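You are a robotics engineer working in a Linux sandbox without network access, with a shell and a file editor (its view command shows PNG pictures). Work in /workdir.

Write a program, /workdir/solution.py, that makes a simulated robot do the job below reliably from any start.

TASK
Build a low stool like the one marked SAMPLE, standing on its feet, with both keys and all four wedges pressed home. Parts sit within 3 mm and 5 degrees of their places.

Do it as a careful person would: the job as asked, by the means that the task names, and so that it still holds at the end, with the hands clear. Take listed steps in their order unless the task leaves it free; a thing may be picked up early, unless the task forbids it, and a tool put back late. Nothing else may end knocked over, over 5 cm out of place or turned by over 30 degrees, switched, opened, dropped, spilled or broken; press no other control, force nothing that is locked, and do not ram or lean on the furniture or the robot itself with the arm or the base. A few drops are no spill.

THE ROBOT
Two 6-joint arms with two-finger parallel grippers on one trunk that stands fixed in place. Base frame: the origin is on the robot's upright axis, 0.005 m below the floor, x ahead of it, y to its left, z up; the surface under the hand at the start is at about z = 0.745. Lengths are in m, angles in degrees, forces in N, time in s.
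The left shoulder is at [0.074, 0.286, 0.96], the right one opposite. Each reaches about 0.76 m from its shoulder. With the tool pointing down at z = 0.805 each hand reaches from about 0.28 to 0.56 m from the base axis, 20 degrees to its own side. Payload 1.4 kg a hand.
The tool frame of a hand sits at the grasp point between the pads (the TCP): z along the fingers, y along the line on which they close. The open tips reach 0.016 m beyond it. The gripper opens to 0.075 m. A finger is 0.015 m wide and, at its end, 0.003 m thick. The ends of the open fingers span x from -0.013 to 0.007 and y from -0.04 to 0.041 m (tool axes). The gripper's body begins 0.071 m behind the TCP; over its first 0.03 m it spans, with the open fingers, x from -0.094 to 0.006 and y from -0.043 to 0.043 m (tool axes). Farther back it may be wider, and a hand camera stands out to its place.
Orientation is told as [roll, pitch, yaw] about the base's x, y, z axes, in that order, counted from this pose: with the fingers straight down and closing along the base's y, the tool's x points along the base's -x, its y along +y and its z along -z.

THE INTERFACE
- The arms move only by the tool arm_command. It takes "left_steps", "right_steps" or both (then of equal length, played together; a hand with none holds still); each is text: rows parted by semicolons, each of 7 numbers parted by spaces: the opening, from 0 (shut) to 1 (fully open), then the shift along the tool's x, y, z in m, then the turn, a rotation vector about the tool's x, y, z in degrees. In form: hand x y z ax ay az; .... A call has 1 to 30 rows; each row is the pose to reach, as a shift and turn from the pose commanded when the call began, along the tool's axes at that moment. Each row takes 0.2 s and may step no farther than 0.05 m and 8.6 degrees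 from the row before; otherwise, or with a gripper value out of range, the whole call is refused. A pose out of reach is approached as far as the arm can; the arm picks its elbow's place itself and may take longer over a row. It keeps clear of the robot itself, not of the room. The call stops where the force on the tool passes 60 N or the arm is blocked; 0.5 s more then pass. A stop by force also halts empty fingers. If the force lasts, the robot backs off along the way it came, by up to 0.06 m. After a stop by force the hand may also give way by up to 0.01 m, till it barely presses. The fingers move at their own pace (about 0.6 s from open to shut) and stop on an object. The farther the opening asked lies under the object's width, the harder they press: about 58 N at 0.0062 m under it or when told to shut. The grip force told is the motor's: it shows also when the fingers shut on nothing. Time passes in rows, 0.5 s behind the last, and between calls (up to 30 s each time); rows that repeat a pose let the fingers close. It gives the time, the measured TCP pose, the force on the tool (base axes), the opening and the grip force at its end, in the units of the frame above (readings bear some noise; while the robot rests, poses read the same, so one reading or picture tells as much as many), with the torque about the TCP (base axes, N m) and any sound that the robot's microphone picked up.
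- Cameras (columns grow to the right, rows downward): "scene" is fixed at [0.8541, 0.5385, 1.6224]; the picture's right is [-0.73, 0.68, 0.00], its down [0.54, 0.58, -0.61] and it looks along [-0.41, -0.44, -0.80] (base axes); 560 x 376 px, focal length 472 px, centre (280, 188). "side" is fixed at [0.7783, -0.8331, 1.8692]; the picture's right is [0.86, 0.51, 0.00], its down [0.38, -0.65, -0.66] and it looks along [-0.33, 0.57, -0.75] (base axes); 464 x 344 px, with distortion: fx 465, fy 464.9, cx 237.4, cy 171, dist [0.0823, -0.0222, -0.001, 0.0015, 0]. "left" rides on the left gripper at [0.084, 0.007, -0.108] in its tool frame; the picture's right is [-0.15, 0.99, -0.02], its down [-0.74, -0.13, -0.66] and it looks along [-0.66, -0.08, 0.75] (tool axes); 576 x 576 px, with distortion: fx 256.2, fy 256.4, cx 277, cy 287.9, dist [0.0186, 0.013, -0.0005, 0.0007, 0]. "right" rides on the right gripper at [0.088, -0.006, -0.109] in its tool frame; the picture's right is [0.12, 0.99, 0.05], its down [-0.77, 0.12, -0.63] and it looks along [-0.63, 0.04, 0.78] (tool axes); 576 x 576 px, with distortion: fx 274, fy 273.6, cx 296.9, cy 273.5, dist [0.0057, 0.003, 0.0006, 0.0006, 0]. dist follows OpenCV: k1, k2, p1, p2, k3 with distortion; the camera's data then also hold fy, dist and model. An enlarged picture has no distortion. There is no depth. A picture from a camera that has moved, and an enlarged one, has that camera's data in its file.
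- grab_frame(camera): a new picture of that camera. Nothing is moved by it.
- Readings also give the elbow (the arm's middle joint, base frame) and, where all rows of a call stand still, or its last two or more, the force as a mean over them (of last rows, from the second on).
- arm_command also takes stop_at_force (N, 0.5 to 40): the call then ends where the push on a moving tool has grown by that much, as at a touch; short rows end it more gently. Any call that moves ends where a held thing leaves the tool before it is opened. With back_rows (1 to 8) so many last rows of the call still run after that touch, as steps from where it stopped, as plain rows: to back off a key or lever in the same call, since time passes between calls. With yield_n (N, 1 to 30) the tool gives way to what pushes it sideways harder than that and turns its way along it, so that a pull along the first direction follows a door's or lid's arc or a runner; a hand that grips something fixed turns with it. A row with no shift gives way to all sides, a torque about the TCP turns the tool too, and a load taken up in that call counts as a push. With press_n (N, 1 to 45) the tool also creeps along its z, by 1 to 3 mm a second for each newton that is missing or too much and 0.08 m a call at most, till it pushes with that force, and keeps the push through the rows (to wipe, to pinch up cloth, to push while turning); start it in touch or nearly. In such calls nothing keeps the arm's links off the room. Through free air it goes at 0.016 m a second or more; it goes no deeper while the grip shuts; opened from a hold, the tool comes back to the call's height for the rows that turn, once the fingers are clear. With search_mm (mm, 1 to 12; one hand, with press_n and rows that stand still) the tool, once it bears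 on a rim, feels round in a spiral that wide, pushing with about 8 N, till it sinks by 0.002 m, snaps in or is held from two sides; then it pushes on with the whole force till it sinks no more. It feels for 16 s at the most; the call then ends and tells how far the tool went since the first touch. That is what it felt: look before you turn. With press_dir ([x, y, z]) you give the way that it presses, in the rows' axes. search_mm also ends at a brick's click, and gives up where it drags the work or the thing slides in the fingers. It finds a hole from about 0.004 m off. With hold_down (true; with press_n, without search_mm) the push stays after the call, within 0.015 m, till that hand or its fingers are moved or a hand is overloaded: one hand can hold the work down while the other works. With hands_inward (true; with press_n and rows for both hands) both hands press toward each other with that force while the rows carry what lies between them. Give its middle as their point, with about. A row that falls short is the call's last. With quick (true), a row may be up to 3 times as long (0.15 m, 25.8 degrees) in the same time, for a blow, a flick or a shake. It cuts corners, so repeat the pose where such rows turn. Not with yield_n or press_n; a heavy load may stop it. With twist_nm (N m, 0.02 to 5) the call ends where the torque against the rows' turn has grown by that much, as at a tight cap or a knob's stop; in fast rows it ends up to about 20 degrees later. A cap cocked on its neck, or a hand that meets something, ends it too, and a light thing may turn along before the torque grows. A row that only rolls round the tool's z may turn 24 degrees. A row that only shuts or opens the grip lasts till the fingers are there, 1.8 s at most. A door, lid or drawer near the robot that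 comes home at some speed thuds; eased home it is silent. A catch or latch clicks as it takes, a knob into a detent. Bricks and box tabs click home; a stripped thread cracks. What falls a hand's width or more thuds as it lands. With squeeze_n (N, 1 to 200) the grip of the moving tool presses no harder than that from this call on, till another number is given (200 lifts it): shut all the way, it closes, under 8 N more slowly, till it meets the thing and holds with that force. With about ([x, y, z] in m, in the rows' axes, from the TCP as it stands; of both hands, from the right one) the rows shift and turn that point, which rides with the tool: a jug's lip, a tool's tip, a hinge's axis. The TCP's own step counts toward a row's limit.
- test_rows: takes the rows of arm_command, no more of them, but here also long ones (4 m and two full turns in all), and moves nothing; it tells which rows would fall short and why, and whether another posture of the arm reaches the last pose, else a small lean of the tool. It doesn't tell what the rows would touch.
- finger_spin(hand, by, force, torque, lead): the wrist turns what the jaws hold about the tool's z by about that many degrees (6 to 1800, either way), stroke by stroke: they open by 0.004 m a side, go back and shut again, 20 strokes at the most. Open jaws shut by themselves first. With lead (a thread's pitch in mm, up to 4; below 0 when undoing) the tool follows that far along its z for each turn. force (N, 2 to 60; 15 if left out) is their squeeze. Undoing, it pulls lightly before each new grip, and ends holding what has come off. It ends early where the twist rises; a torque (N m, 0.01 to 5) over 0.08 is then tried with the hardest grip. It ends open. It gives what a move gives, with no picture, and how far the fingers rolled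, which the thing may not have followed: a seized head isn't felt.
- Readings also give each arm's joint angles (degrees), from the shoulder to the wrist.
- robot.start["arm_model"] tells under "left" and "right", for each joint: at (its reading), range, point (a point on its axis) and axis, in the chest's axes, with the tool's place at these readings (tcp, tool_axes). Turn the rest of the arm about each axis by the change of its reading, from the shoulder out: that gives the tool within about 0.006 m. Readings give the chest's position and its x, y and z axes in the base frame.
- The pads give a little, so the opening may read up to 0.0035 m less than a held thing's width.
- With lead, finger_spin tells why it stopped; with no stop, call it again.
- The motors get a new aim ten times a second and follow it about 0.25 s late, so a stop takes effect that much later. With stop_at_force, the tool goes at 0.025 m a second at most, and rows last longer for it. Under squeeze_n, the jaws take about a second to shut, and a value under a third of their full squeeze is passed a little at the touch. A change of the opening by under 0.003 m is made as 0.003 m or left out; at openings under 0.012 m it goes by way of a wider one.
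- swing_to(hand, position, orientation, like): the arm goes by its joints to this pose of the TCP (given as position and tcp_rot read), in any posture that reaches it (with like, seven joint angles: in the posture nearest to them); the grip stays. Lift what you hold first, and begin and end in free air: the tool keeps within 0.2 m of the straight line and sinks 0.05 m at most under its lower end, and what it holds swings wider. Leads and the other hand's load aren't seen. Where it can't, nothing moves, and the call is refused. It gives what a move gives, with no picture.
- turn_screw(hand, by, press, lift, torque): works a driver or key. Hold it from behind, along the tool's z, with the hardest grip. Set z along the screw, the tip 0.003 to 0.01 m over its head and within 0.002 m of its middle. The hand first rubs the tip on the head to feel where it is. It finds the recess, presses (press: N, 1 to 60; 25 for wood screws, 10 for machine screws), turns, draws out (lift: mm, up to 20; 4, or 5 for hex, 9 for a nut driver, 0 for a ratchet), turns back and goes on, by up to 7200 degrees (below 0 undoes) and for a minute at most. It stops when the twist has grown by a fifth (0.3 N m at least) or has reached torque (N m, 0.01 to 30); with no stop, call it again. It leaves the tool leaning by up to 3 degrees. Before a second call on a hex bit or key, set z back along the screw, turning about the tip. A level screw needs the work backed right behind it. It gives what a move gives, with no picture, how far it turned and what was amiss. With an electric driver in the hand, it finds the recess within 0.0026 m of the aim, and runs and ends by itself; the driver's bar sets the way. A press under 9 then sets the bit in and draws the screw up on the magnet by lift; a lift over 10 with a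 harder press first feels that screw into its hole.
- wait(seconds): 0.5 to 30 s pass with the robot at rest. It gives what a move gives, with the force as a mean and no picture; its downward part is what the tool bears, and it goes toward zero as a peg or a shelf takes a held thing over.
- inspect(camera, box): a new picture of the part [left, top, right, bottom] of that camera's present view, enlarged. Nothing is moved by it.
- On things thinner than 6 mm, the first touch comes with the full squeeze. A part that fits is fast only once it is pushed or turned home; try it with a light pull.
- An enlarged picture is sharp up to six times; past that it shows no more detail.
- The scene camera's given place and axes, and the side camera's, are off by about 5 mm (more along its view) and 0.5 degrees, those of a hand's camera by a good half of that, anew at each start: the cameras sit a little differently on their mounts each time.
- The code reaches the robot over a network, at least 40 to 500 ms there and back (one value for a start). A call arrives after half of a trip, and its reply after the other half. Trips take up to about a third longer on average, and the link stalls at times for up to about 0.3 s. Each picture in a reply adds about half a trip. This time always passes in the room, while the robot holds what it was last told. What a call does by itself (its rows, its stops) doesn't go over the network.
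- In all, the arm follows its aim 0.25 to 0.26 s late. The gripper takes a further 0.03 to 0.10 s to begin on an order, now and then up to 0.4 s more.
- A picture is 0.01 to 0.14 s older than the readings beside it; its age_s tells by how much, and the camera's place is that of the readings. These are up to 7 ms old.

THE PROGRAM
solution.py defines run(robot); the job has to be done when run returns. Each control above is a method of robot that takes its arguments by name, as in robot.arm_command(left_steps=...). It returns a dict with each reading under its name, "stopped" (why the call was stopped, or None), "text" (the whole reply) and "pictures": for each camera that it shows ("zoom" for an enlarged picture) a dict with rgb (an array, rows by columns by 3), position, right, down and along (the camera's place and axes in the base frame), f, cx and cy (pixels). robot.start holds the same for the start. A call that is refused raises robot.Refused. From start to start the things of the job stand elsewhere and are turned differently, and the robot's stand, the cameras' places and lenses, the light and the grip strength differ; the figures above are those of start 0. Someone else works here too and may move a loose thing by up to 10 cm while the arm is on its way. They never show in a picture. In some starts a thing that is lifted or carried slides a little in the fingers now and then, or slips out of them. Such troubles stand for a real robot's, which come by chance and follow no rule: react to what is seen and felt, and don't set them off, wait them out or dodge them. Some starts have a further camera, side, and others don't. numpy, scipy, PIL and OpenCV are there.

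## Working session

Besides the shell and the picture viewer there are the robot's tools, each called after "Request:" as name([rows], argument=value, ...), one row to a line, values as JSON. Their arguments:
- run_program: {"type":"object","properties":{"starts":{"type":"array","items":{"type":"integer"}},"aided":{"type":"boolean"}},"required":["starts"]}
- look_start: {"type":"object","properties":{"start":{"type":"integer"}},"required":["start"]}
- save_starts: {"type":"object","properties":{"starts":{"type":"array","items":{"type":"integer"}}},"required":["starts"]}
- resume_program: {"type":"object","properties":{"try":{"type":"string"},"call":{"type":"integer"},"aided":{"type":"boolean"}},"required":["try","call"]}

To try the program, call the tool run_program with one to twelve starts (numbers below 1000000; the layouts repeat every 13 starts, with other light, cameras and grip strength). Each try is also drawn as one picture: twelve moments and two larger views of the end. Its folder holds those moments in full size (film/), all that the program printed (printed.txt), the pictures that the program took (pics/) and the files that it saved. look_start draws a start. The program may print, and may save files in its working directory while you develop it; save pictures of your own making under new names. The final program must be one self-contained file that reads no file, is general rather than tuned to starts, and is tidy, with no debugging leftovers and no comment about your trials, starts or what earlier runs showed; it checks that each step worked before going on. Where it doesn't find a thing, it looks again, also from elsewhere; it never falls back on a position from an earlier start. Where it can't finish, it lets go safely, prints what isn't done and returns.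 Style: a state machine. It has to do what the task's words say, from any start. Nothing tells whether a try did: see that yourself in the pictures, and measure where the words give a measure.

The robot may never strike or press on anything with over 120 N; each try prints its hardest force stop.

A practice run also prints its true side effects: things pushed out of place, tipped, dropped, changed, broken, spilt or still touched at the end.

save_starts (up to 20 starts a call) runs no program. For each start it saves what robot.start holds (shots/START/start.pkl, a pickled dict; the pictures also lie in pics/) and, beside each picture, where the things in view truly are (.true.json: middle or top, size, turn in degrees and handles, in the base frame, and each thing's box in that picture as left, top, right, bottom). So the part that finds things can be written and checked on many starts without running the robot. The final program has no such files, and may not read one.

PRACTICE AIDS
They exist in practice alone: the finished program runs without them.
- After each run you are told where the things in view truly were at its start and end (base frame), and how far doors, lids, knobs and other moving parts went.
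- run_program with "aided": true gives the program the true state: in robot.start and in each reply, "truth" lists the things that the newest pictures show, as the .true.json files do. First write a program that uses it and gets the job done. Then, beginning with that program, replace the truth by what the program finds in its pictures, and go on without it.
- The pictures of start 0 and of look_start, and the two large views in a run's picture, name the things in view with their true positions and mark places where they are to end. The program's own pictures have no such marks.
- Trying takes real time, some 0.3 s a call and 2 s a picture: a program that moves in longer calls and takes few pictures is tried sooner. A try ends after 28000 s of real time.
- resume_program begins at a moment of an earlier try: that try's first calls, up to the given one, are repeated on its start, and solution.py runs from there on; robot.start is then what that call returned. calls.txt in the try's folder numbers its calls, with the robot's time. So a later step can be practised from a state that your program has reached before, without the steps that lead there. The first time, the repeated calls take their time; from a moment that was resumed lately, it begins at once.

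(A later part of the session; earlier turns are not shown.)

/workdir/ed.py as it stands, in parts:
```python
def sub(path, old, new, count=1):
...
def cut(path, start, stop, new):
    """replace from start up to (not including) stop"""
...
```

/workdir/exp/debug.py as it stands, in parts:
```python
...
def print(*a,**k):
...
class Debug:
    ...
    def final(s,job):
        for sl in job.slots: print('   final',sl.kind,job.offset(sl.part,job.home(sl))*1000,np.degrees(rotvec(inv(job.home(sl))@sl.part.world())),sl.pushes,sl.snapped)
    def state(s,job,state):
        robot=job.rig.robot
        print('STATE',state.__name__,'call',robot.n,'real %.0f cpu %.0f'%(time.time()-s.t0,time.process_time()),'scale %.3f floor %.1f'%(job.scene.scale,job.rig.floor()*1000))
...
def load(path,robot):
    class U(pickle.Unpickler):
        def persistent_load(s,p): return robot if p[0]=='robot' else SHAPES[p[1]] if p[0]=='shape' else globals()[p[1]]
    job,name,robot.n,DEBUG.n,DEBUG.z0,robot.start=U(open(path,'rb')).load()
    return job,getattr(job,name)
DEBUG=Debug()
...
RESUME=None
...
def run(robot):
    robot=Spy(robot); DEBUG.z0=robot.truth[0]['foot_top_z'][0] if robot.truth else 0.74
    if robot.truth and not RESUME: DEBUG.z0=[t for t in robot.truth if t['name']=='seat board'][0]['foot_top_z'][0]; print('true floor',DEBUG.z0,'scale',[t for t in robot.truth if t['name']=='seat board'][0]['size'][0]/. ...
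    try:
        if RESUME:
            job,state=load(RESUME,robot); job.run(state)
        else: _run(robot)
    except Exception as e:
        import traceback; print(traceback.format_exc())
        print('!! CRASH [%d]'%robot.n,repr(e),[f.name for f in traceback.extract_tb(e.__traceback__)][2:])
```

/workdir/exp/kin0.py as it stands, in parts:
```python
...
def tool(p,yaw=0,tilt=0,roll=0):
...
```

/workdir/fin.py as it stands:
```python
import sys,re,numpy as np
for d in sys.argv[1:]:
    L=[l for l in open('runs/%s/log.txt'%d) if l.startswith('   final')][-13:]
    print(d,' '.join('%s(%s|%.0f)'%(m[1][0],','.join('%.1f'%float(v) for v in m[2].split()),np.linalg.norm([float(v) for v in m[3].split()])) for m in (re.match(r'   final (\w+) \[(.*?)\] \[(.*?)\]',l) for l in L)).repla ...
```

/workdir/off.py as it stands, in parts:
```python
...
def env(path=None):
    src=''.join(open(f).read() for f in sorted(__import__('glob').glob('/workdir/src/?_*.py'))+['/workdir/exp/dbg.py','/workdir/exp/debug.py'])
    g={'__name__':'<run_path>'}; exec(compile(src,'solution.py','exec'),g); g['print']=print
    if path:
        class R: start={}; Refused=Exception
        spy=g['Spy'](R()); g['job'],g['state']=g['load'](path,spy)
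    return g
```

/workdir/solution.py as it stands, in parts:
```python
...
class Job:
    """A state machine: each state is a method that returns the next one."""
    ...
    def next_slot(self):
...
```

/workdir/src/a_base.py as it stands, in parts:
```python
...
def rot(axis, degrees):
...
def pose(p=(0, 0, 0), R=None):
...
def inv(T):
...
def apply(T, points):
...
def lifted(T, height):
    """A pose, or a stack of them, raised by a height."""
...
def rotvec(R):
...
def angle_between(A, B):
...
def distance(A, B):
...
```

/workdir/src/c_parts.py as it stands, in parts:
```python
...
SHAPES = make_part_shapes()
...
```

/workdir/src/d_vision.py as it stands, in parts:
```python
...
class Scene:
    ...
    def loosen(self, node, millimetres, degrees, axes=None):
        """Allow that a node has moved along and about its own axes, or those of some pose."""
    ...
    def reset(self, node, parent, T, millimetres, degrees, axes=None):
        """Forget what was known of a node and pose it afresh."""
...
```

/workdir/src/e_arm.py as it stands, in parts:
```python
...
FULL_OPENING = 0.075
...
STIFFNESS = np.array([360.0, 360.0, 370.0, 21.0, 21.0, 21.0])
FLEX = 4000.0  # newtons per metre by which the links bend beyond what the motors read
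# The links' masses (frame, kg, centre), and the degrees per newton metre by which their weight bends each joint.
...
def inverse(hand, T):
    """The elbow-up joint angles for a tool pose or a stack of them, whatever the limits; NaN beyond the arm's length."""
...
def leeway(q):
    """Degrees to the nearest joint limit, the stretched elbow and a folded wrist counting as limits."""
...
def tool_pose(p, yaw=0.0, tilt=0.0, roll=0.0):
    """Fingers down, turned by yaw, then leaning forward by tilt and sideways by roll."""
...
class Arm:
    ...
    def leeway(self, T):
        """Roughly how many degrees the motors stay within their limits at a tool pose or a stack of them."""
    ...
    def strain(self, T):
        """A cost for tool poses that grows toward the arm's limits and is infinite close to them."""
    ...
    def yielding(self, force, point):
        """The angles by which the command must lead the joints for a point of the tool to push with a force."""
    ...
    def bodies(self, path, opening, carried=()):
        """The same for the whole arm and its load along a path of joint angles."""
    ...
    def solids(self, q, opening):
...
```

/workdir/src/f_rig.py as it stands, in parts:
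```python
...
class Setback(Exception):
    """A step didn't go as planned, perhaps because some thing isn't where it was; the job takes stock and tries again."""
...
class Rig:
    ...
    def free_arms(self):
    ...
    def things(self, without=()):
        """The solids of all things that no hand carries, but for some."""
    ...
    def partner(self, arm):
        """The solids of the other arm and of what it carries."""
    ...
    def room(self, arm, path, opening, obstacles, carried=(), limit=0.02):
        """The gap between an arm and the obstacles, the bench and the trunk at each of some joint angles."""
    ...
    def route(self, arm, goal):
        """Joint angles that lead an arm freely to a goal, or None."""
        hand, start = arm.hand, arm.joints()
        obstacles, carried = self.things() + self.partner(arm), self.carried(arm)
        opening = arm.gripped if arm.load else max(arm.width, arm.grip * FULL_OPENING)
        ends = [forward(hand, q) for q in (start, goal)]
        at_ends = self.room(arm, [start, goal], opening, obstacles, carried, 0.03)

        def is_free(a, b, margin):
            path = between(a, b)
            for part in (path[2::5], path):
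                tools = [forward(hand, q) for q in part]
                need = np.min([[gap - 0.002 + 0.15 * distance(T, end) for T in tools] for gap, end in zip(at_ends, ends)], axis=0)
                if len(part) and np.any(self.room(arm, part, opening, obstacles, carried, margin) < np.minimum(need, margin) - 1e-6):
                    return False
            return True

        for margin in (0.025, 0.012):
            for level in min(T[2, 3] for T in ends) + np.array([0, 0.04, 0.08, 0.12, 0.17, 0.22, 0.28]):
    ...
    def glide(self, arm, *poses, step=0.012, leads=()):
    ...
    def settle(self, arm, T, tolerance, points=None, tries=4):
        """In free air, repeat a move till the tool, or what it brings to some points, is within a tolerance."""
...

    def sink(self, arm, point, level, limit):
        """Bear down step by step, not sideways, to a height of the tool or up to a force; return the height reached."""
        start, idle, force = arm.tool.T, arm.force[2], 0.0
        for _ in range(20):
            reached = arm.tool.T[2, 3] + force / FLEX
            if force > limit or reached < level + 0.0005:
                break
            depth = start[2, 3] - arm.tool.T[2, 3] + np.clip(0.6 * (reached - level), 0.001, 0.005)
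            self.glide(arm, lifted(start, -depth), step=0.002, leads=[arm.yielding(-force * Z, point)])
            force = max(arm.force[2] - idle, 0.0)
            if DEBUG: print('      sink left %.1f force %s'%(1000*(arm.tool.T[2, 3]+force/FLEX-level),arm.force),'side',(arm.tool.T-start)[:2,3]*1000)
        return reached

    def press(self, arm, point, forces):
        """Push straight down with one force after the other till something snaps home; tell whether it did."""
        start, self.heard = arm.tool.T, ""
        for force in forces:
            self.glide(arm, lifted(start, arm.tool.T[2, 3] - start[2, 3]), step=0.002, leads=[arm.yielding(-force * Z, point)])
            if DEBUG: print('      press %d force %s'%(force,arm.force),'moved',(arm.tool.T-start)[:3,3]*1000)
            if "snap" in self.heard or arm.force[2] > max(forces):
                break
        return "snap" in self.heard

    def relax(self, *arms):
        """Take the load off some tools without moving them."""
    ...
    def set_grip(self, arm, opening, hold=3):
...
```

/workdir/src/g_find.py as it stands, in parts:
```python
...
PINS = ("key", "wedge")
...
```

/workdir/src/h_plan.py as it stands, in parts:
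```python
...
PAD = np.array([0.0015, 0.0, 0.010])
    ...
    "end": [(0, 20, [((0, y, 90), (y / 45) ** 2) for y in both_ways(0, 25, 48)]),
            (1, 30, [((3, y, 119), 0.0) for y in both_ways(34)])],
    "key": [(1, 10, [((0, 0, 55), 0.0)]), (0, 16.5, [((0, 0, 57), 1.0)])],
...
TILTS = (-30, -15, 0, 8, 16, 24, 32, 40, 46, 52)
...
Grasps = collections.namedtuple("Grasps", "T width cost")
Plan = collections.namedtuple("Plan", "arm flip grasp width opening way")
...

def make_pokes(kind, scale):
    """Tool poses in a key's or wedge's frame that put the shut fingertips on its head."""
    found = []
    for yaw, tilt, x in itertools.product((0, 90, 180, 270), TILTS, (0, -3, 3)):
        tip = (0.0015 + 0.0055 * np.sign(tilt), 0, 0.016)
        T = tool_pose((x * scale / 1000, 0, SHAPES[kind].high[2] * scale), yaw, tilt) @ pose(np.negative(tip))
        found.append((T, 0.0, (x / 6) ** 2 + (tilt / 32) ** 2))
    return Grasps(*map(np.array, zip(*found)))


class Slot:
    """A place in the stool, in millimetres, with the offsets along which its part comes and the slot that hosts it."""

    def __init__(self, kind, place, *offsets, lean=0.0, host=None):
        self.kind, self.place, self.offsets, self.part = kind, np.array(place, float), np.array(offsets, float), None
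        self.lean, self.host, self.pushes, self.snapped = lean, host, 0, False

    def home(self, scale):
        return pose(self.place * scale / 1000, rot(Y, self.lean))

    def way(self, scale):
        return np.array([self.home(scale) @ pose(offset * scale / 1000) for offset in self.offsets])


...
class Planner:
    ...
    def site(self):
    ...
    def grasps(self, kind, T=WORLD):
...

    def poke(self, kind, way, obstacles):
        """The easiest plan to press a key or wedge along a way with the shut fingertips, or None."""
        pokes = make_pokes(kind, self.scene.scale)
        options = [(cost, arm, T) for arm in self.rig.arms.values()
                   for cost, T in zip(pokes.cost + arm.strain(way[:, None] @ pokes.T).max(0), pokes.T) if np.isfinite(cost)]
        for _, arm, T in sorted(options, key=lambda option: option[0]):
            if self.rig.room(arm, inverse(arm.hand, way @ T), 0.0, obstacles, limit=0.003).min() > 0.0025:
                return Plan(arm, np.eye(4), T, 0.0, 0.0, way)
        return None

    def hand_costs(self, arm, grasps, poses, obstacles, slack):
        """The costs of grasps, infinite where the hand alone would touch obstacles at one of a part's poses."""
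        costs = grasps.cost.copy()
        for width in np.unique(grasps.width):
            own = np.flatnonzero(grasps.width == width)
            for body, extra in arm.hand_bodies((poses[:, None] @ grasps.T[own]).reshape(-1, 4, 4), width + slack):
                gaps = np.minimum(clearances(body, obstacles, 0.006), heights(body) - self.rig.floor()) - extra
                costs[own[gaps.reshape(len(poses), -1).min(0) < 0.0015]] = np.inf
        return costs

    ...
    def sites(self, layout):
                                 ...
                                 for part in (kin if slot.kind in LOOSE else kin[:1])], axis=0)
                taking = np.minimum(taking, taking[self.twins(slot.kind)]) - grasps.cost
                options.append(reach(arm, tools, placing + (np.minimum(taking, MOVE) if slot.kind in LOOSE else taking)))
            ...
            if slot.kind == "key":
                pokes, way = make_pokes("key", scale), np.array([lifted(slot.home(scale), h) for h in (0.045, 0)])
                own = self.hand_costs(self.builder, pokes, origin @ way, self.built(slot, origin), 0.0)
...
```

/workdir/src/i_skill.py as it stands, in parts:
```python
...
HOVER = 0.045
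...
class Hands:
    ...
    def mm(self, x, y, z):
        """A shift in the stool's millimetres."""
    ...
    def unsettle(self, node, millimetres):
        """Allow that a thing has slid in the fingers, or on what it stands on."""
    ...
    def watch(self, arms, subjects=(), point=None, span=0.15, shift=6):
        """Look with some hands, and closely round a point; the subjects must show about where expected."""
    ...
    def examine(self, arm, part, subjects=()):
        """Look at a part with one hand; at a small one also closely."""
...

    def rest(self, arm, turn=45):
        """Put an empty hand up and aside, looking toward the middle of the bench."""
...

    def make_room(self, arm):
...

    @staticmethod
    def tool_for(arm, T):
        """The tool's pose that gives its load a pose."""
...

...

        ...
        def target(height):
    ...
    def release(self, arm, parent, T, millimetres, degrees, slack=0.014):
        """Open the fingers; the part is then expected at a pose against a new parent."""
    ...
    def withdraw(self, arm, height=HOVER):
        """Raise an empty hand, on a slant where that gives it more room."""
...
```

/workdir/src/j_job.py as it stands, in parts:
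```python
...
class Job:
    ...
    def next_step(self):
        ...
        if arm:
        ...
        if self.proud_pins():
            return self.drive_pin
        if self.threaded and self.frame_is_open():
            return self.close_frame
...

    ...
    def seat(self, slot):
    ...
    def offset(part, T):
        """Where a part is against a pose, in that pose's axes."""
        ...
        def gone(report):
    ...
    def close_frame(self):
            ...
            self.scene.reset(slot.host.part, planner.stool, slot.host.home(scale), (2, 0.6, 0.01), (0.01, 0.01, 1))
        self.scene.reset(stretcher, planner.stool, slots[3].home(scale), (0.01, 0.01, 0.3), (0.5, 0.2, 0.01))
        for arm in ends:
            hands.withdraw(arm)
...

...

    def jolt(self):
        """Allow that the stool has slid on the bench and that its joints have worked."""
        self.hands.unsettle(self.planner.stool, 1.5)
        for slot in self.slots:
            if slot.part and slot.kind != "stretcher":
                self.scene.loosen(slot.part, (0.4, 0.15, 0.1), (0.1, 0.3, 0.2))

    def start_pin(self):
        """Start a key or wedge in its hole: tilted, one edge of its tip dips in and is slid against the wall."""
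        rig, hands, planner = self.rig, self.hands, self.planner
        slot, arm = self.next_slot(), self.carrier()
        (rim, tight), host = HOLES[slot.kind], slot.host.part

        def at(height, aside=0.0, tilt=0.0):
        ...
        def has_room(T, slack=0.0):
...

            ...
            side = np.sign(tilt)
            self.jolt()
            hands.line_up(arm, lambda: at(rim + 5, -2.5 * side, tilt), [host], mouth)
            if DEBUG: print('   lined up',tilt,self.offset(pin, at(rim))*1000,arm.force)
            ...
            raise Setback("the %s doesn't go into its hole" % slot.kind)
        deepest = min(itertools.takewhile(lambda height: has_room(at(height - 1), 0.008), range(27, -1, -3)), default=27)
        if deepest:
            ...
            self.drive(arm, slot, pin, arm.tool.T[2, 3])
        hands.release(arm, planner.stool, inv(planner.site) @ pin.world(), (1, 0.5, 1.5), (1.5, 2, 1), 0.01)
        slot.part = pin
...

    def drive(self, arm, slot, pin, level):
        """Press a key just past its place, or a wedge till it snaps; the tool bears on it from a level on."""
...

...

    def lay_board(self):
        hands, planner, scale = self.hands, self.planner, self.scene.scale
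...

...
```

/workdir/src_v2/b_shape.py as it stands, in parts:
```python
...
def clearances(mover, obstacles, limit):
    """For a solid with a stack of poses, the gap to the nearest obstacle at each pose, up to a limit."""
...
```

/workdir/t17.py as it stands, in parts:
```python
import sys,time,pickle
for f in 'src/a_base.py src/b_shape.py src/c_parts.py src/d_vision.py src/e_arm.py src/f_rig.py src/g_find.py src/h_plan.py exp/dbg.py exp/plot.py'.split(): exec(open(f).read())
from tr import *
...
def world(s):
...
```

```bash
cd /workdir && cat ed.py && grep -n "def reset" -A16 src/d_vision.py && grep -n "def loosen" -A14 src/d_vision.py && grep -n "make_room\|hands.rest\|self.rest\|\.travel(" src/*.py && cat mkd.sh exp/dbg.py | head -40
```

```text
def sub(path, old, new, count=1):
    path='/workdir/src/'+path if '/' not in path else path
    s=open(path).read(); assert old in s, (path, old[:80]); open(path,'w').write(s.replace(old,new,count))
def cut(path, start, stop, new):
    """replace from start up to (not including) stop"""
    path='/workdir/src/'+path if '/' not in path else path
    s=open(path).read(); a=s.index(start); b=s.index(stop,a) if stop else len(s)
    open(path,'w').write(s[:a]+new+s[b:])
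140:    def reset(self, node, parent, T, millimetres, degrees, axes=None):
141-        """Forget what was known of a node and pose it afresh."""
142-        node.parent, node.T = parent, T
143-        self.cov[node.slot, :] = self.cov[:, node.slot] = 0
144-        self.loosen(node, millimetres, degrees, axes)
145-
146-    def family(self, root):
147-        return [node for node in self.nodes if root in node.chain()]
148-
149-    def size_of(self, node):
150-        return 1.0 if node.stuff == "robot" else self.scale
151-
152-    def solid(self, node, T=None):
153-        return Solid(node.shape, self.size_of(node), node.world() if T is None else T)
154-
155-    def snapshot(self):
156-        return [node.T for node in self.nodes], self.scale, self.values
134:    def loosen(self, node, millimetres, degrees, axes=None):
135-        """Allow that a node has moved along and about its own axes, or those of some pose."""
136-        R = np.eye(3) if axes is None else node.world()[:3, :3].T @ axes[:3, :3]
137-        root = np.kron(np.eye(2), R) * self.spread(millimetres, degrees)
138-        self.cov[np.ix_(node.slot, node.slot)] += root @ root.T
139-
140-    def reset(self, node, parent, T, millimetres, degrees, axes=None):
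141-        """Forget what was known of a node and pose it afresh."""
142-        node.parent, node.T = parent, T
143-        self.cov[node.slot, :] = self.cov[:, node.slot] = 0
144-        self.loosen(node, millimetres, degrees, axes)
145-
146-    def family(self, root):
147-        return [node for node in self.nodes if root in node.chain()]
148-
src/d_vision.py:351:            self.restore(base, step)
src/d_vision.py:390:        self.restore(base, step)
src/d_vision.py:395:            self.restore(base, step)
src/d_vision.py:403:        self.restore(base, step)
src/d_vision.py:408:        self.restore(base, step)
src/d_vision.py:419:            self.restore(base, step)
src/i_skill.py:80:            self.make_room(arm)
src/i_skill.py:82:            self.rig.travel(arm, T)
src/i_skill.py:96:            self.rig.travel(arm, T)
src/i_skill.py:98:    def make_room(self, arm):
src/i_skill.py:101:                self.rest(other)
src/i_skill.py:115:        self.rig.travel(arm, self.tool_for(arm, T))
src/i_skill.py:138:        self.make_room(arm)
src/i_skill.py:140:        rig.travel(arm, target(HOVER))
src/i_skill.py:204:        self.rig.travel(arm, lifted(tool, 0.07))
src/j_job.py:117:            hands.rest(arm, 0)
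src/j_job.py:126:                rig.travel(arm, tool_pose((x, y * arm.side, z), yaw * arm.side, tilt))
src/j_job.py:130:            hands.rest(arm)
src/j_job.py:170:            hands.rest(arm)
src/j_job.py:243:        for step, arm in itertools.product((self.rig.relax, let_go, let_go, self.hands.rest), self.rig.arms.values()):
src/j_job.py:581:        hands.make_room(arm)
src/j_job.py:583:        rig.travel(arm, under_head(0.02) @ plan.grasp)
src/j_job.py:661:            hands.rest(arm)
#!/bin/bash
# debug build; optional arg: state pickle to resume from
cd /workdir; cat src/?_*.py exp/dbg.py exp/debug.py > solution.py
if [ -n "$1" ]; then echo "RESUME='$(realpath $1)'" >> solution.py; fi
shift; for f in "$@"; do cat $f >> solution.py; done
python3 -m py_compile solution.py
def overlay(scene,view,k=1.5):
    im=cv2.resize(view.rgb,None,fx=k,fy=k,interpolation=cv2.INTER_CUBIC)
    im=(255*(im/255.)**0.8).astype(np.uint8)
    m=scene.marks(view,3.0)
    if len(m):
        o,s=scene.match(view,m,3.0)
        for p,a,b in zip(m.pixel,o,s):
            c=(0,255,0) if abs(a)<1.0 and b>0.2 else (0,120,255) if b<=0.2 else (255,0,255)
            x,y=np.round((p+0.5)*k-0.5).astype(int); im[y,x]=c; im[y,min(x+1,im.shape[1]-1)]=c
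    return im
def show(ims,out='m.png',cols=2):
    from PIL import Image
    w=max(i.shape[1] for i in ims);rows=[ims[i:i+cols] for i in range(0,len(ims),cols)]
    W=np.zeros((sum(max(i.shape[0] for i in r) for r in rows),w*min(cols,len(ims)),3),np.uint8);y=0
    for r in rows:
        for j,i in enumerate(r): W[y:y+i.shape[0],j*w:j*w+i.shape[1]]=i
        y+=max(i.shape[0] for i in r)
    Image.fromarray(W).save(out)
def rep(r): return ' '.join('%s:%.2f/%d'%(n.kind,a,b) for n,(a,b) in r.items())
```

```bash
cd /workdir && cp -r src src_v3
cat > p1.py <<'EOF'
from ed import *
sub('e_arm.py','FLEX = 4000.0','FLEX = 6000.0')
cut('f_rig.py','    def sink(','    def press(','''    def sink(self, arm, point, level, limit, way=-Z):
        """Bear down step by step, to a height of the tool or up to a force; return the height and force last asked for."""
        start, idle, force = arm.tool.T, arm.force[2], 0.0
        asked = start[2, 3], force
        for _ in range(20):
            left = arm.tool.T[2, 3] + force / FLEX - level
            if force > limit or left < 0.0005:
                break
            asked = arm.tool.T[2, 3] - np.clip(0.6 * left, 0.001, 0.005), force
            self.glide(arm, lifted(start, asked[0] - start[2, 3]), step=0.002, leads=[arm.yielding(force * way, point)])
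            force = max(arm.force[2] - idle, 0.0)
            if DEBUG: print('      sink left %.1f force %s'%(1000*(arm.tool.T[2, 3]+force/FLEX-level),arm.force),'side',(arm.tool.T-start)[:2,3]*1000)
        return asked

''')
sub('f_rig.py','''carried, 0.03)

''','''carried, 0.03)
        if at_ends[1] < -0.003:
            return None

''')
# planner
sub('h_plan.py','(1, 30, [((3, y, 119), 0.0)','(1, 30, [((3, y, 119), 1.2)')
sub('h_plan.py','''class Slot:''','''def make_clamps():
    """Tool poses that put the open fingers astride the origin, closing along x."""
    found = [(tool_pose((0, 0, 0), yaw, tilt) @ pose(-PAD), 0.056, (tilt / 32) ** 2) for yaw in (90, 270) for tilt in TILTS]
    return Grasps(*map(np.array, zip(*found)))


class Slot:''')
sub('h_plan.py','self.pushes, self.snapped = lean','self.pushes, self.driven = lean')
cut('h_plan.py','    def poke(','    def hand_costs(','''    def approach(self, grasps, way, obstacles):
        """The easiest plan for an empty hand to follow a way in one of some poses."""
        options = [(cost, arm, T, width) for arm in self.rig.free_arms() for cost, T, width
                   in zip(grasps.cost + arm.strain(way[:, None] @ grasps.T).max(0), grasps.T, grasps.width) if np.isfinite(cost)]
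        for _, arm, T, width in sorted(options, key=lambda option: option[0]):
            if self.rig.room(arm, inverse(arm.hand, way @ T), width, obstacles, limit=0.003).min() > 0.0025:
                return Plan(arm, np.eye(4), T, width, width, way)
        raise Setback("no hand can get at a key or wedge")

''')
# hands
sub('i_skill.py','''            self.make_room(arm)
            arm.grip = 1.0
            self.rig.travel(arm, T)
''','''            self.go(arm, T, FULL_OPENING)
''')
cut('i_skill.py','    def rest(','    @staticmethod\n    def tool_for','''    def rest(self, arm, turn=45, wary=()):
        """Put an empty hand up and aside, well clear of the other arm, looking toward the middle of the bench."""
        usual, wary = tool_pose((0.29, 0.34 * arm.side, 1.02), -turn * arm.side, 15), [*wary, *self.rig.partner(arm)]
        for swing in (0, 20, 40, 60):
            T = pose(arm.shoulder, rot(Z, swing * arm.side)) @ pose(-arm.shoulder) @ usual
            if all(clearances(body, wary, 0.07)[0] > 0.06 for body, _ in arm.bodies([inverse(arm.hand, T)], FULL_OPENING)):
                break
        if distance(arm.tool.T, T) > 0.04 or angle_between(arm.tool.T, T) > 10:
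            self.rig.travel(arm, T)

    def go(self, arm, T, opening=None):
        """Take a tool through free air to a pose; the other hand first makes room, if it is empty."""
        for other in self.rig.free_arms():
            if other is not arm and arm.leeway(T) > -1:
                self.rest(other, wary=arm.solids(inverse(arm.hand, T), arm.width))
        if opening is not None:
            arm.grip = opening / FULL_OPENING
        self.rig.travel(arm, T)

''')
sub('i_skill.py','self.rig.travel(arm, self.tool_for(arm, T))','self.go(arm, self.tool_for(arm, T))')
sub('i_skill.py','''        self.make_room(arm)
        arm.grip = plan.opening / FULL_OPENING
        rig.travel(arm, target(HOVER))
''','''        self.go(arm, target(HOVER), plan.opening)
''')
sub('i_skill.py','self.rig.travel(arm, lifted(tool, 0.07))','self.go(arm, lifted(tool, 0.07))')
# job
sub('j_job.py','.snapped','.driven',99)
sub('j_job.py','''            return self.drive_pin
''','''            return self.drive_key if self.proud_pins()[0].kind == "key" else self.drive_wedge
''')
sub('j_job.py','''        self.scene.reset(stretcher, planner.stool, slots[3].home(scale), (0.01, 0.01, 0.3), (0.5, 0.2, 0.01))
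''','''        self.jolt()
''')
cut('j_job.py','    def jolt(','    def start_pin(','''    def jolt(self):
        """Allow that the stool has slid on the bench and that its joints have worked; the stretcher rests in its mortises."""
        hands, stool = self.hands, self.planner.stool
        hands.unsettle(stool, 1.5)
        for slot in self.slots:
            if slot.kind == "stretcher":
                resting = slot.home(self.scene.scale) @ hands.mm(0, 0, -0.4)
                self.scene.reset(slot.part, stool, resting, (0.01, 0.01, 0.3), (0.5, 0.15, 0.01))
            elif slot.part:
                self.scene.loosen(slot.part, (0.4, 0.15, 0.1), (0.1, 0.3, 0.2))

''')
cut('j_job.py','        deepest = min(','        hands.release(arm, planner.stool, inv(planner.site)','''        heights = range(27, 5 if slot.kind == "key" else -1, -3)
        deepest = min(itertools.takewhile(lambda height: has_room(at(height - 1), 0.008), heights), default=27)
        rig.sink(arm, mouth, hands.tool_for(arm, at(deepest))[2, 3], 22 if slot.kind == "key" else 6)
        if deepest == 0:
            slot.driven = rig.press(arm, mouth)
        rig.relax(arm)
''')
sub('j_job.py','heights = range(27, 5','levels = range(27, 5'); sub('j_job.py','0.008), heights)','0.008), levels)')
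sub('f_rig.py','def press(self, arm, point, forces):','def press(self, arm, point, forces=(15, 25, 33, 40, 46, 52)):')
cut('j_job.py','    def drive(self','    def lay_board(','''    def height(self, slot):
        """How far a key or wedge stands above its place."""
        return self.offset(slot.part, self.seat(slot))[2]

    def head(self, slot):
        return apply(slot.part.world(), SHAPES[slot.kind].high * Z * self.scene.scale)

    def proud_pins(self):
        """The slots whose key or wedge isn't home yet."""
        return [slot for slot in self.slots if slot.kind in PINS and slot.part and not slot.driven]

    def poise(self, slot):
        """Put shut fingertips just over a key or wedge; return the arm, and its tool's pose by the height over the head."""
        rig, planner, pin = self.rig, self.planner, slot.part

        def above(height):
            return pose(self.head(slot) + height * Z, planner.site[:3, :3])

        way = np.array([above(height) for height in (0.02, 0, -0.001 - self.height(slot))])
        plan = planner.approach(make_pokes(), way, rig.things([pin]))
        if DEBUG: DEBUG.plan(pin, plan)
        self.hands.go(plan.arm, above(0.02) @ plan.grasp, 0.0)
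        self.hands.watch([plan.arm], [pin])
        rig.glide(plan.arm, above(0.004) @ plan.grasp)
        rig.settle(plan.arm, above(0.004) @ plan.grasp, 0.0012)
        slot.pushes += 1
        return plan.arm, lambda height: above(height) @ plan.grasp

    def ease_off(self, arm, slot, over):
        """Raise the fingertips off a key or wedge and see how far it has gone."""
        pin = slot.part
        pin.T = pin.T @ pose(min(arm.tool.T[2, 3] + arm.force[2] / FLEX - over(0)[2, 3], 0) * Z)
        self.scene.loosen(pin, (0.5, 0.2, 2), (0.5, 1.5, 0.5))
        self.rig.relax(arm)
        self.rig.glide(arm, over(0.025))
        self.jolt()
        self.hands.examine(arm, pin)
        if DEBUG: print('   pin',self.offset(pin, self.seat(slot))*1000,np.degrees(rotvec(inv(self.seat(slot))@pin.world())))

    def drive_key(self):
        """A key has no firm stop: it is pressed nearly home, then on by short strokes with a look after each."""
        rig, slot = self.rig, self.proud_pins()[0]

        def way():
            """Downward, righting the key and leaning it on its end, which keeps its tip out of the mortise."""
            aim = self.seat(slot) @ self.hands.mm(-6 * np.sign(slot.lean), 0, 64)
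            return np.clip((aim[:3, 3] - self.head(slot)) * (30, 30, 0), -0.3, 0.3) - Z

        arm, over = self.poise(slot)
        travel = max(self.height(slot) - 0.003, 0.3 * self.height(slot))
        level, force = rig.sink(arm, self.head(slot), over(-travel)[2, 3], 24 + 4 * min(slot.pushes, 5), way())
        self.ease_off(arm, slot, over)
        for most in 3 * [0.007] + 6 * [0.002]:
            if not 0.0003 < self.height(slot) < most:
                break
            level -= 0.0003 + 0.5 * self.height(slot)
            T, lead = lifted(over(0), level - over(0)[2, 3]), arm.yielding(force * way(), self.head(slot))
            rig.glide(arm, over(0.004), T, T, T, T, step=0.005, leads=[share * lead for share in (0, 0, 0.5, 0.85, 1)])
            if DEBUG: print('      sink left %.1f force %s'%(1000*(arm.tool.T[2, 3]-level),arm.force))
            self.ease_off(arm, slot, over)
        slot.driven = self.height(slot) < (0.0003 if slot.pushes < 3 else 0.0012)
        self.hands.withdraw(arm, 0.02)
        return self.square_key if self.height(slot) > 0.002 else self.next_step

    def square_key(self):
        """Free a key that has stuck, by pinching it flat against its end."""
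        rig, hands, slot = self.rig, self.hands, self.proud_pins()[0]
        end = self.slots[2 if slot.lean < 0 else 4].part

        def astride(height):
            return end.world() @ hands.mm(8 * np.sign(slot.lean), 0, 96 + height)

        plan = self.planner.approach(make_clamps(), np.array([astride(height) for height in (50, 25, 0)]), rig.things())
        if DEBUG: DEBUG.plan(end, plan)
        hands.go(plan.arm, astride(50) @ plan.grasp, plan.opening)
        hands.watch([plan.arm], [end])
        rig.glide(plan.arm, astride(0) @ plan.grasp)
        rig.settle(plan.arm, astride(0) @ plan.grasp, 0.0015)
        rig.set_grip(plan.arm, 0, 5)
        rig.set_grip(plan.arm, plan.opening)
        hands.withdraw(plan.arm)
        self.jolt()
        self.scene.loosen(slot.part, (1, 0.2, 0.5), (0.5, 2, 1.5))
        hands.examine(plan.arm, slot.part, [end])
        if DEBUG: print('   pin',self.offset(slot.part, self.seat(slot))*1000,np.degrees(rotvec(inv(self.seat(slot))@slot.part.world())))
        return self.next_step

    def drive_wedge(self):
        """Press a wedge harder and harder till it snaps home."""
        rig, slot = self.rig, self.proud_pins()[0]
        arm, over = self.poise(slot)
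        rig.sink(arm, self.head(slot), over(-self.height(slot))[2, 3], 6)
        snapped = rig.press(arm, self.head(slot))
        self.ease_off(arm, slot, over)
        slot.driven = snapped or (slot.pushes > 1 and self.height(slot) < 0.0006)
        self.hands.withdraw(arm, 0.02)
        return self.next_step

''')
cut('h_plan.py','def make_pokes','def make_clamps','''def make_pokes():
    """Tool poses that put the shut fingertips on the origin, or a little beside it along x."""
    found = []
    for yaw, tilt, x in itertools.product((0, 90, 180, 270), TILTS, (0, -3, 3)):
        tip = (0.0015 + 0.0055 * np.sign(tilt), 0, 0.016)
        found.append((tool_pose((x / 1000, 0, 0), yaw, tilt) @ pose(np.negative(tip)), 0.0, (x / 6) ** 2 + (tilt / 32) ** 2))
    return Grasps(*map(np.array, zip(*found)))


''')
sub('h_plan.py','''pokes, way = make_pokes("key", scale), np.array([lifted(slot.home(scale), h) for h in (0.045, 0)])''','''head = apply(slot.home(scale), SHAPES["key"].high * Z * scale)
                pokes, way = make_pokes(), np.array([pose(head + height * Z) for height in (0.045, 0)])''')
sub('/workdir/exp/debug.py','sl.snapped','sl.driven')
sub('/workdir/exp/debug.py','''    return job,getattr(job,name)''','''    for sl in job.slots:
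        if 'snapped' in sl.__dict__: sl.driven=sl.__dict__.pop('snapped'); sl.pushes=0
    return job,getattr(job,name)''')
EOF
python3 p1.py && ./mkd.sh && python3 lint.py; ls runs/039_start{2,7,12}/state* | tr '\n' ' ' | sed 's/runs.039_start//g' | cut -c1-1500; cat t18.py
```

```text
unused var fit {'cams'}
unused def doubt
12/state_028.pkl 12/state_047.pkl 12/state_065.pkl 12/state_082.pkl 12/state_093.pkl 12/state_121.pkl 12/state_135.pkl 12/state_145.pkl 12/state_180.pkl 12/state_191.pkl 12/state_201.pkl 12/state_211.pkl 12/state_234.pkl 12/state_249.pkl 12/state_300.pkl 12/state_404.pkl 12/state_408.pkl 12/state_412.pkl 12/state_416.pkl 12/state_420.pkl 12/state_424.pkl 12/state_428.pkl 12/state_432.pkl 12/state_436.pkl 12/state_440.pkl 12/state_444.pkl 12/state_448.pkl 12/state_452.pkl 12/state_457.pkl 12/state_461.pkl 12/state_465.pkl 12/state_469.pkl 12/state_474.pkl 12/state_478.pkl 12/state_483.pkl 2/state_028.pkl 2/state_047.pkl 2/state_064.pkl 2/state_081.pkl 2/state_098.pkl 2/state_109.pkl 2/state_134.pkl 2/state_148.pkl 2/state_158.pkl 2/state_186.pkl 2/state_195.pkl 2/state_206.pkl 2/state_220.pkl 2/state_246.pkl 2/state_259.pkl 2/state_293.pkl 2/state_409.pkl 2/state_414.pkl 2/state_418.pkl 2/state_423.pkl 2/state_427.pkl 2/state_432.pkl 2/state_436.pkl 2/state_441.pkl 2/state_445.pkl 2/state_450.pkl 2/state_454.pkl 2/state_459.pkl 2/state_463.pkl 2/state_468.pkl 2/state_472.pkl 2/state_477.pkl 2/state_481.pkl 2/state_486.pkl 2/state_490.pkl 2/state_495.pkl 7/state_028.pkl 7/state_047.pkl 7/state_066.pkl 7/state_083.pkl 7/state_093.pkl 7/state_099.pkl 7/state_101.pkl 7/state_106.pkl 7/state_123.pkl 7/state_133.pkl 7/state_150.pkl 7/state_164.pkl 7/state_174.pkl 7/state_202.pkl 7/state_216.pkl 7/state_226.pkl 7/state_239.pkl 7/state_265.pkl 7/state_278.pkl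 7/state_319.pkl 7/state_4
import pickle,numpy as np,cv2
exec(open('exp/plot.py').read()); grid(pickle.load(open('a.pkl','rb'))+pickle.load(open('b.pkl','rb')),3)
```

```bash
cd /workdir && python3 - <<'EOF'
from ed import *
sub('/workdir/exp/debug.py','''            job,state=load(RESUME,robot); job.run(state)''','''            now=dict(robot.start)
            def miss(p):
                job,_=load(p,robot); return sum(np.abs(a.q-np.delete(np.array(now[h+'_joint angles']),2)).sum() for h,a in job.rig.arms.items())
            job,state=load(min(RESUME.split(),key=miss),robot); job.run(state)''')
open('mkd.sh','w').write('''#!/bin/bash
# debug build; optional arg: state pickles (space separated) to resume from
cd /workdir; cat src/?_*.py exp/dbg.py exp/debug.py > solution.py
if [ -n "$1" ]; then echo "RESUME='$(realpath $1 | tr '\\n' ' ')'" >> solution.py; fi
shift; for f in "$@"; do cat $f >> solution.py; done
python3 -m py_compile solution.py
''')
open('exp/stopkeys.py','w').write('''
_ns=Job.fetch_part
def fetch_part(self):
    if self.next_slot().kind=='board':
        print('!! keys',[round(1000*self.height(s),1) for s in self.slots[5:7]]); return None
    return _ns(self)
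Job.fetch_part=fetch_part
''')
EOF
./mkd.sh "runs/039_start2/state_409.pkl runs/039_start12/state_300.pkl runs/039_start7/state_319.pkl" exp/stopkeys.py; sed -n '409,410p' runs/039_start2/calls.txt | cut -c1-100
```

```text
409 539.7 s inspect
410 542.6 s arm_command
```

Request:
resume_program(try="039_start2", call=409, aided=true)

```text
start 2: the program ran to its end; ended at 752 s after 180 calls; force stops 0; side effects: none; picture: runs/040_start2/film.png
truly, at the start (base frame, m): stool stretcher middle [0.605, 0.14, 0.758], turned -99.0 degrees; stool end middle [0.622, -0.1, 0.81], turned -83.0 degrees; stool foot middle [0.477, 0.062, 0.748], turned 9.0 degrees; seat board middle [0.53, 0.407, 0.746], turned 35.0 degrees; tusk key middle [0.495, -0.144, 0.771], turned -83.0 degrees; stool end middle [0.631, -0.173, 0.81], turned -83.0 degrees; stool foot middle [0.385, 0.656, 0.748], turned -111.0 degrees; seat board middle [0.493, 0.553, 0.746], turned 12.0 degrees; tusk key middle [0.501, -0.2, 0.771], turned -83.0 degrees; tenon wedge middle [0.439, -0.107, 0.761], turned -83.0 degrees; tenon wedge middle [0.444, -0.152, 0.761], turned -83.0 degrees; tenon wedge middle [0.449, -0.196, 0.761], turned -83.0 degrees; tenon wedge middle [0.455, -0.24, 0.761], turned -83.0 degrees
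truly, at the end (base frame, m): stool stretcher middle [0.439, 0.061, 0.809], turned 101.0 degrees; stool end middle [0.423, 0.148, 0.811], turned -79.0 degrees; stool foot middle [0.423, 0.148, 0.748], turned 101.0 degrees; seat board middle [0.53, 0.407, 0.746], turned 35.0 degrees; tusk key middle [0.42, 0.163, 0.822], turned -79.0 degrees; stool end middle [0.455, -0.025, 0.811], turned -79.0 degrees; stool foot middle [0.455, -0.025, 0.748], turned -80.0 degrees; seat board middle [0.493, 0.553, 0.746], turned 12.0 degrees; tusk key middle [0.459, -0.041, 0.821], turned -79.0 degrees; tenon wedge middle [0.439, -0.107, 0.761], turned -83.0 degrees; tenon wedge middle [0.444, -0.152, 0.761], turned -83.0 degrees; tenon wedge middle [0.449, -0.196, 0.761], turned -83.0 degrees; tenon wedge middle [0.455, -0.24, 0.761], turned -83.0 degrees
!! keys [np.float64(0.3), np.float64(-0.5)]
```

Request:
resume_program(try="039_start12", call=300, aided=true)

```text
start 12: the program ran to its end; ended at 1032 s after 331 calls; force stops 0; side effects: none; picture: runs/041_start12/film.png
truly, at the start (base frame, m): stool stretcher middle [0.467, -0.015, 0.752], turned -82.0 degrees; stool end middle [0.596, -0.25, 0.806], turned -93.0 degrees; stool foot middle [0.582, 0.079, 0.742], turned 60.0 degrees; seat board middle [0.536, 0.236, 0.739], turned -10.0 degrees; tusk key middle [0.464, -0.273, 0.765], turned -93.0 degrees; stool end middle [0.592, -0.328, 0.806], turned -93.0 degrees; stool foot middle [0.572, 0.483, 0.742], turned -81.0 degrees; seat board middle [0.549, 0.358, 0.739], turned -3.0 degrees; tusk key middle [0.461, -0.331, 0.765], turned -93.0 degrees; tenon wedge middle [0.413, -0.224, 0.756], turned -93.0 degrees; tenon wedge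 middle [0.411, -0.271, 0.756], turned -93.0 degrees; tenon wedge middle [0.408, -0.317, 0.756], turned -93.0 degrees; tenon wedge middle [0.406, -0.364, 0.756], turned -93.0 degrees
truly, at the end (base frame, m): stool stretcher middle [0.581, -0.289, 0.803], turned -108.0 degrees; stool end middle [0.609, -0.201, 0.808], turned -106.0 degrees; stool foot middle [0.484, -0.16, 0.742], turned 31.0 degrees; seat board middle [0.536, 0.236, 0.739], turned -10.0 degrees; tusk key middle [0.613, -0.186, 0.82], turned -107.0 degrees; stool end middle [0.552, -0.381, 0.802], turned -108.0 degrees; stool foot middle [0.61, -0.197, 0.742], turned -106.0 degrees; seat board middle [0.549, 0.358, 0.739], turned -3.0 degrees; tusk key middle [0.579, -0.492, 0.735], turned 42.0 degrees; tenon wedge middle [0.413, -0.224, 0.756], turned -93.0 degrees; tenon wedge middle [0.411, -0.271, 0.756], turned -93.0 degrees; tenon wedge middle [0.408, -0.317, 0.756], turned -93.0 degrees; tenon wedge middle [0.406, -0.364, 0.756], turned -93.0 degrees
!! [530] the stretcher isn't where it should be ['start_pin', 'watch'] ['key']
!! [546] the stretcher isn't where it should be ['start_pin', 'carry', 'examine'] ['key']
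!! [566] the stretcher isn't where it should be ['start_pin', 'line_up', 'watch'] ['key']
!! lost key [584]
!! found key moved 40 turned 96 up [   0. -100.    0.] low -0 [606]
!! [608] no key can be brought to its place ['shift_part'] []
!! [614] no key can be brought to its place ['shift_part'] []
!! [620] no key can be brought to its place ['shift_part'] []
!! [626] no key can be brought to its place ['shift_part'] []
Not done: a key isn't in its place; a board isn't in its place; a board isn't in its place; a wedge isn't in its place; a wedge isn't in its place; a wedge isn't in its place; a wedge isn't in its place.
```

Request:
resume_program(try="039_start7", call=319, aided=true)

```text
start 7: the program ran to its end; ended at 663 s after 227 calls; force stops 0; side effects: none; picture: runs/042_start7/film.png
truly, at the start (base frame, m): stool stretcher middle [0.419, -0.132, 0.768], turned -80.0 degrees; stool end middle [0.663, -0.306, 0.824], turned -75.0 degrees; stool foot middle [0.592, -0.036, 0.758], turned 42.0 degrees; seat board middle [0.455, 0.182, 0.755], turned 19.0 degrees; tusk key middle [0.544, -0.368, 0.782], turned -75.0 degrees; stool end middle [0.683, -0.382, 0.824], turned -75.0 degrees; stool foot middle [0.325, 0.428, 0.758], turned -53.0 degrees; seat board middle [0.477, 0.288, 0.755], turned 26.0 degrees; tusk key middle [0.56, -0.425, 0.782], turned -75.0 degrees; tenon wedge middle [0.48, -0.336, 0.772], turned -75.0 degrees; tenon wedge middle [0.492, -0.382, 0.772], turned -75.0 degrees; tenon wedge middle [0.504, -0.429, 0.772], turned -75.0 degrees; tenon wedge middle [0.516, -0.475, 0.772], turned -75.0 degrees
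truly, at the end (base frame, m): stool stretcher middle [0.457, -0.087, 0.823], turned -71.0 degrees; stool end middle [0.426, 0.002, 0.826], turned -70.0 degrees; stool foot middle [0.488, -0.176, 0.758], turned 109.0 degrees; seat board middle [0.455, 0.182, 0.755], turned 19.0 degrees; tusk key middle [0.42, 0.017, 0.836], turned 109.0 degrees; stool end middle [0.488, -0.176, 0.826], turned -71.0 degrees; stool foot middle [0.426, 0.002, 0.758], turned -70.0 degrees; seat board middle [0.477, 0.288, 0.755], turned 26.0 degrees; tusk key middle [0.493, -0.192, 0.836], turned -71.0 degrees; tenon wedge middle [0.48, -0.336, 0.772], turned -75.0 degrees; tenon wedge middle [0.492, -0.382, 0.772], turned -75.0 degrees; tenon wedge middle [0.504, -0.429, 0.772], turned -75.0 degrees; tenon wedge middle [0.516, -0.475, 0.772], turned -75.0 degrees; sample stool middle [0.811, 0.04, 0.833], turned -128.0 degrees
!! [487] the key isn't where it should be ['drive_key', 'ease_off', 'examine'] []
!! lost key [491]
!! found key moved 1 turned 1 up [-4.7 -0.6 99.9] low 62 [516]
!! keys [np.float64(-0.3), np.float64(-0.4)]
```

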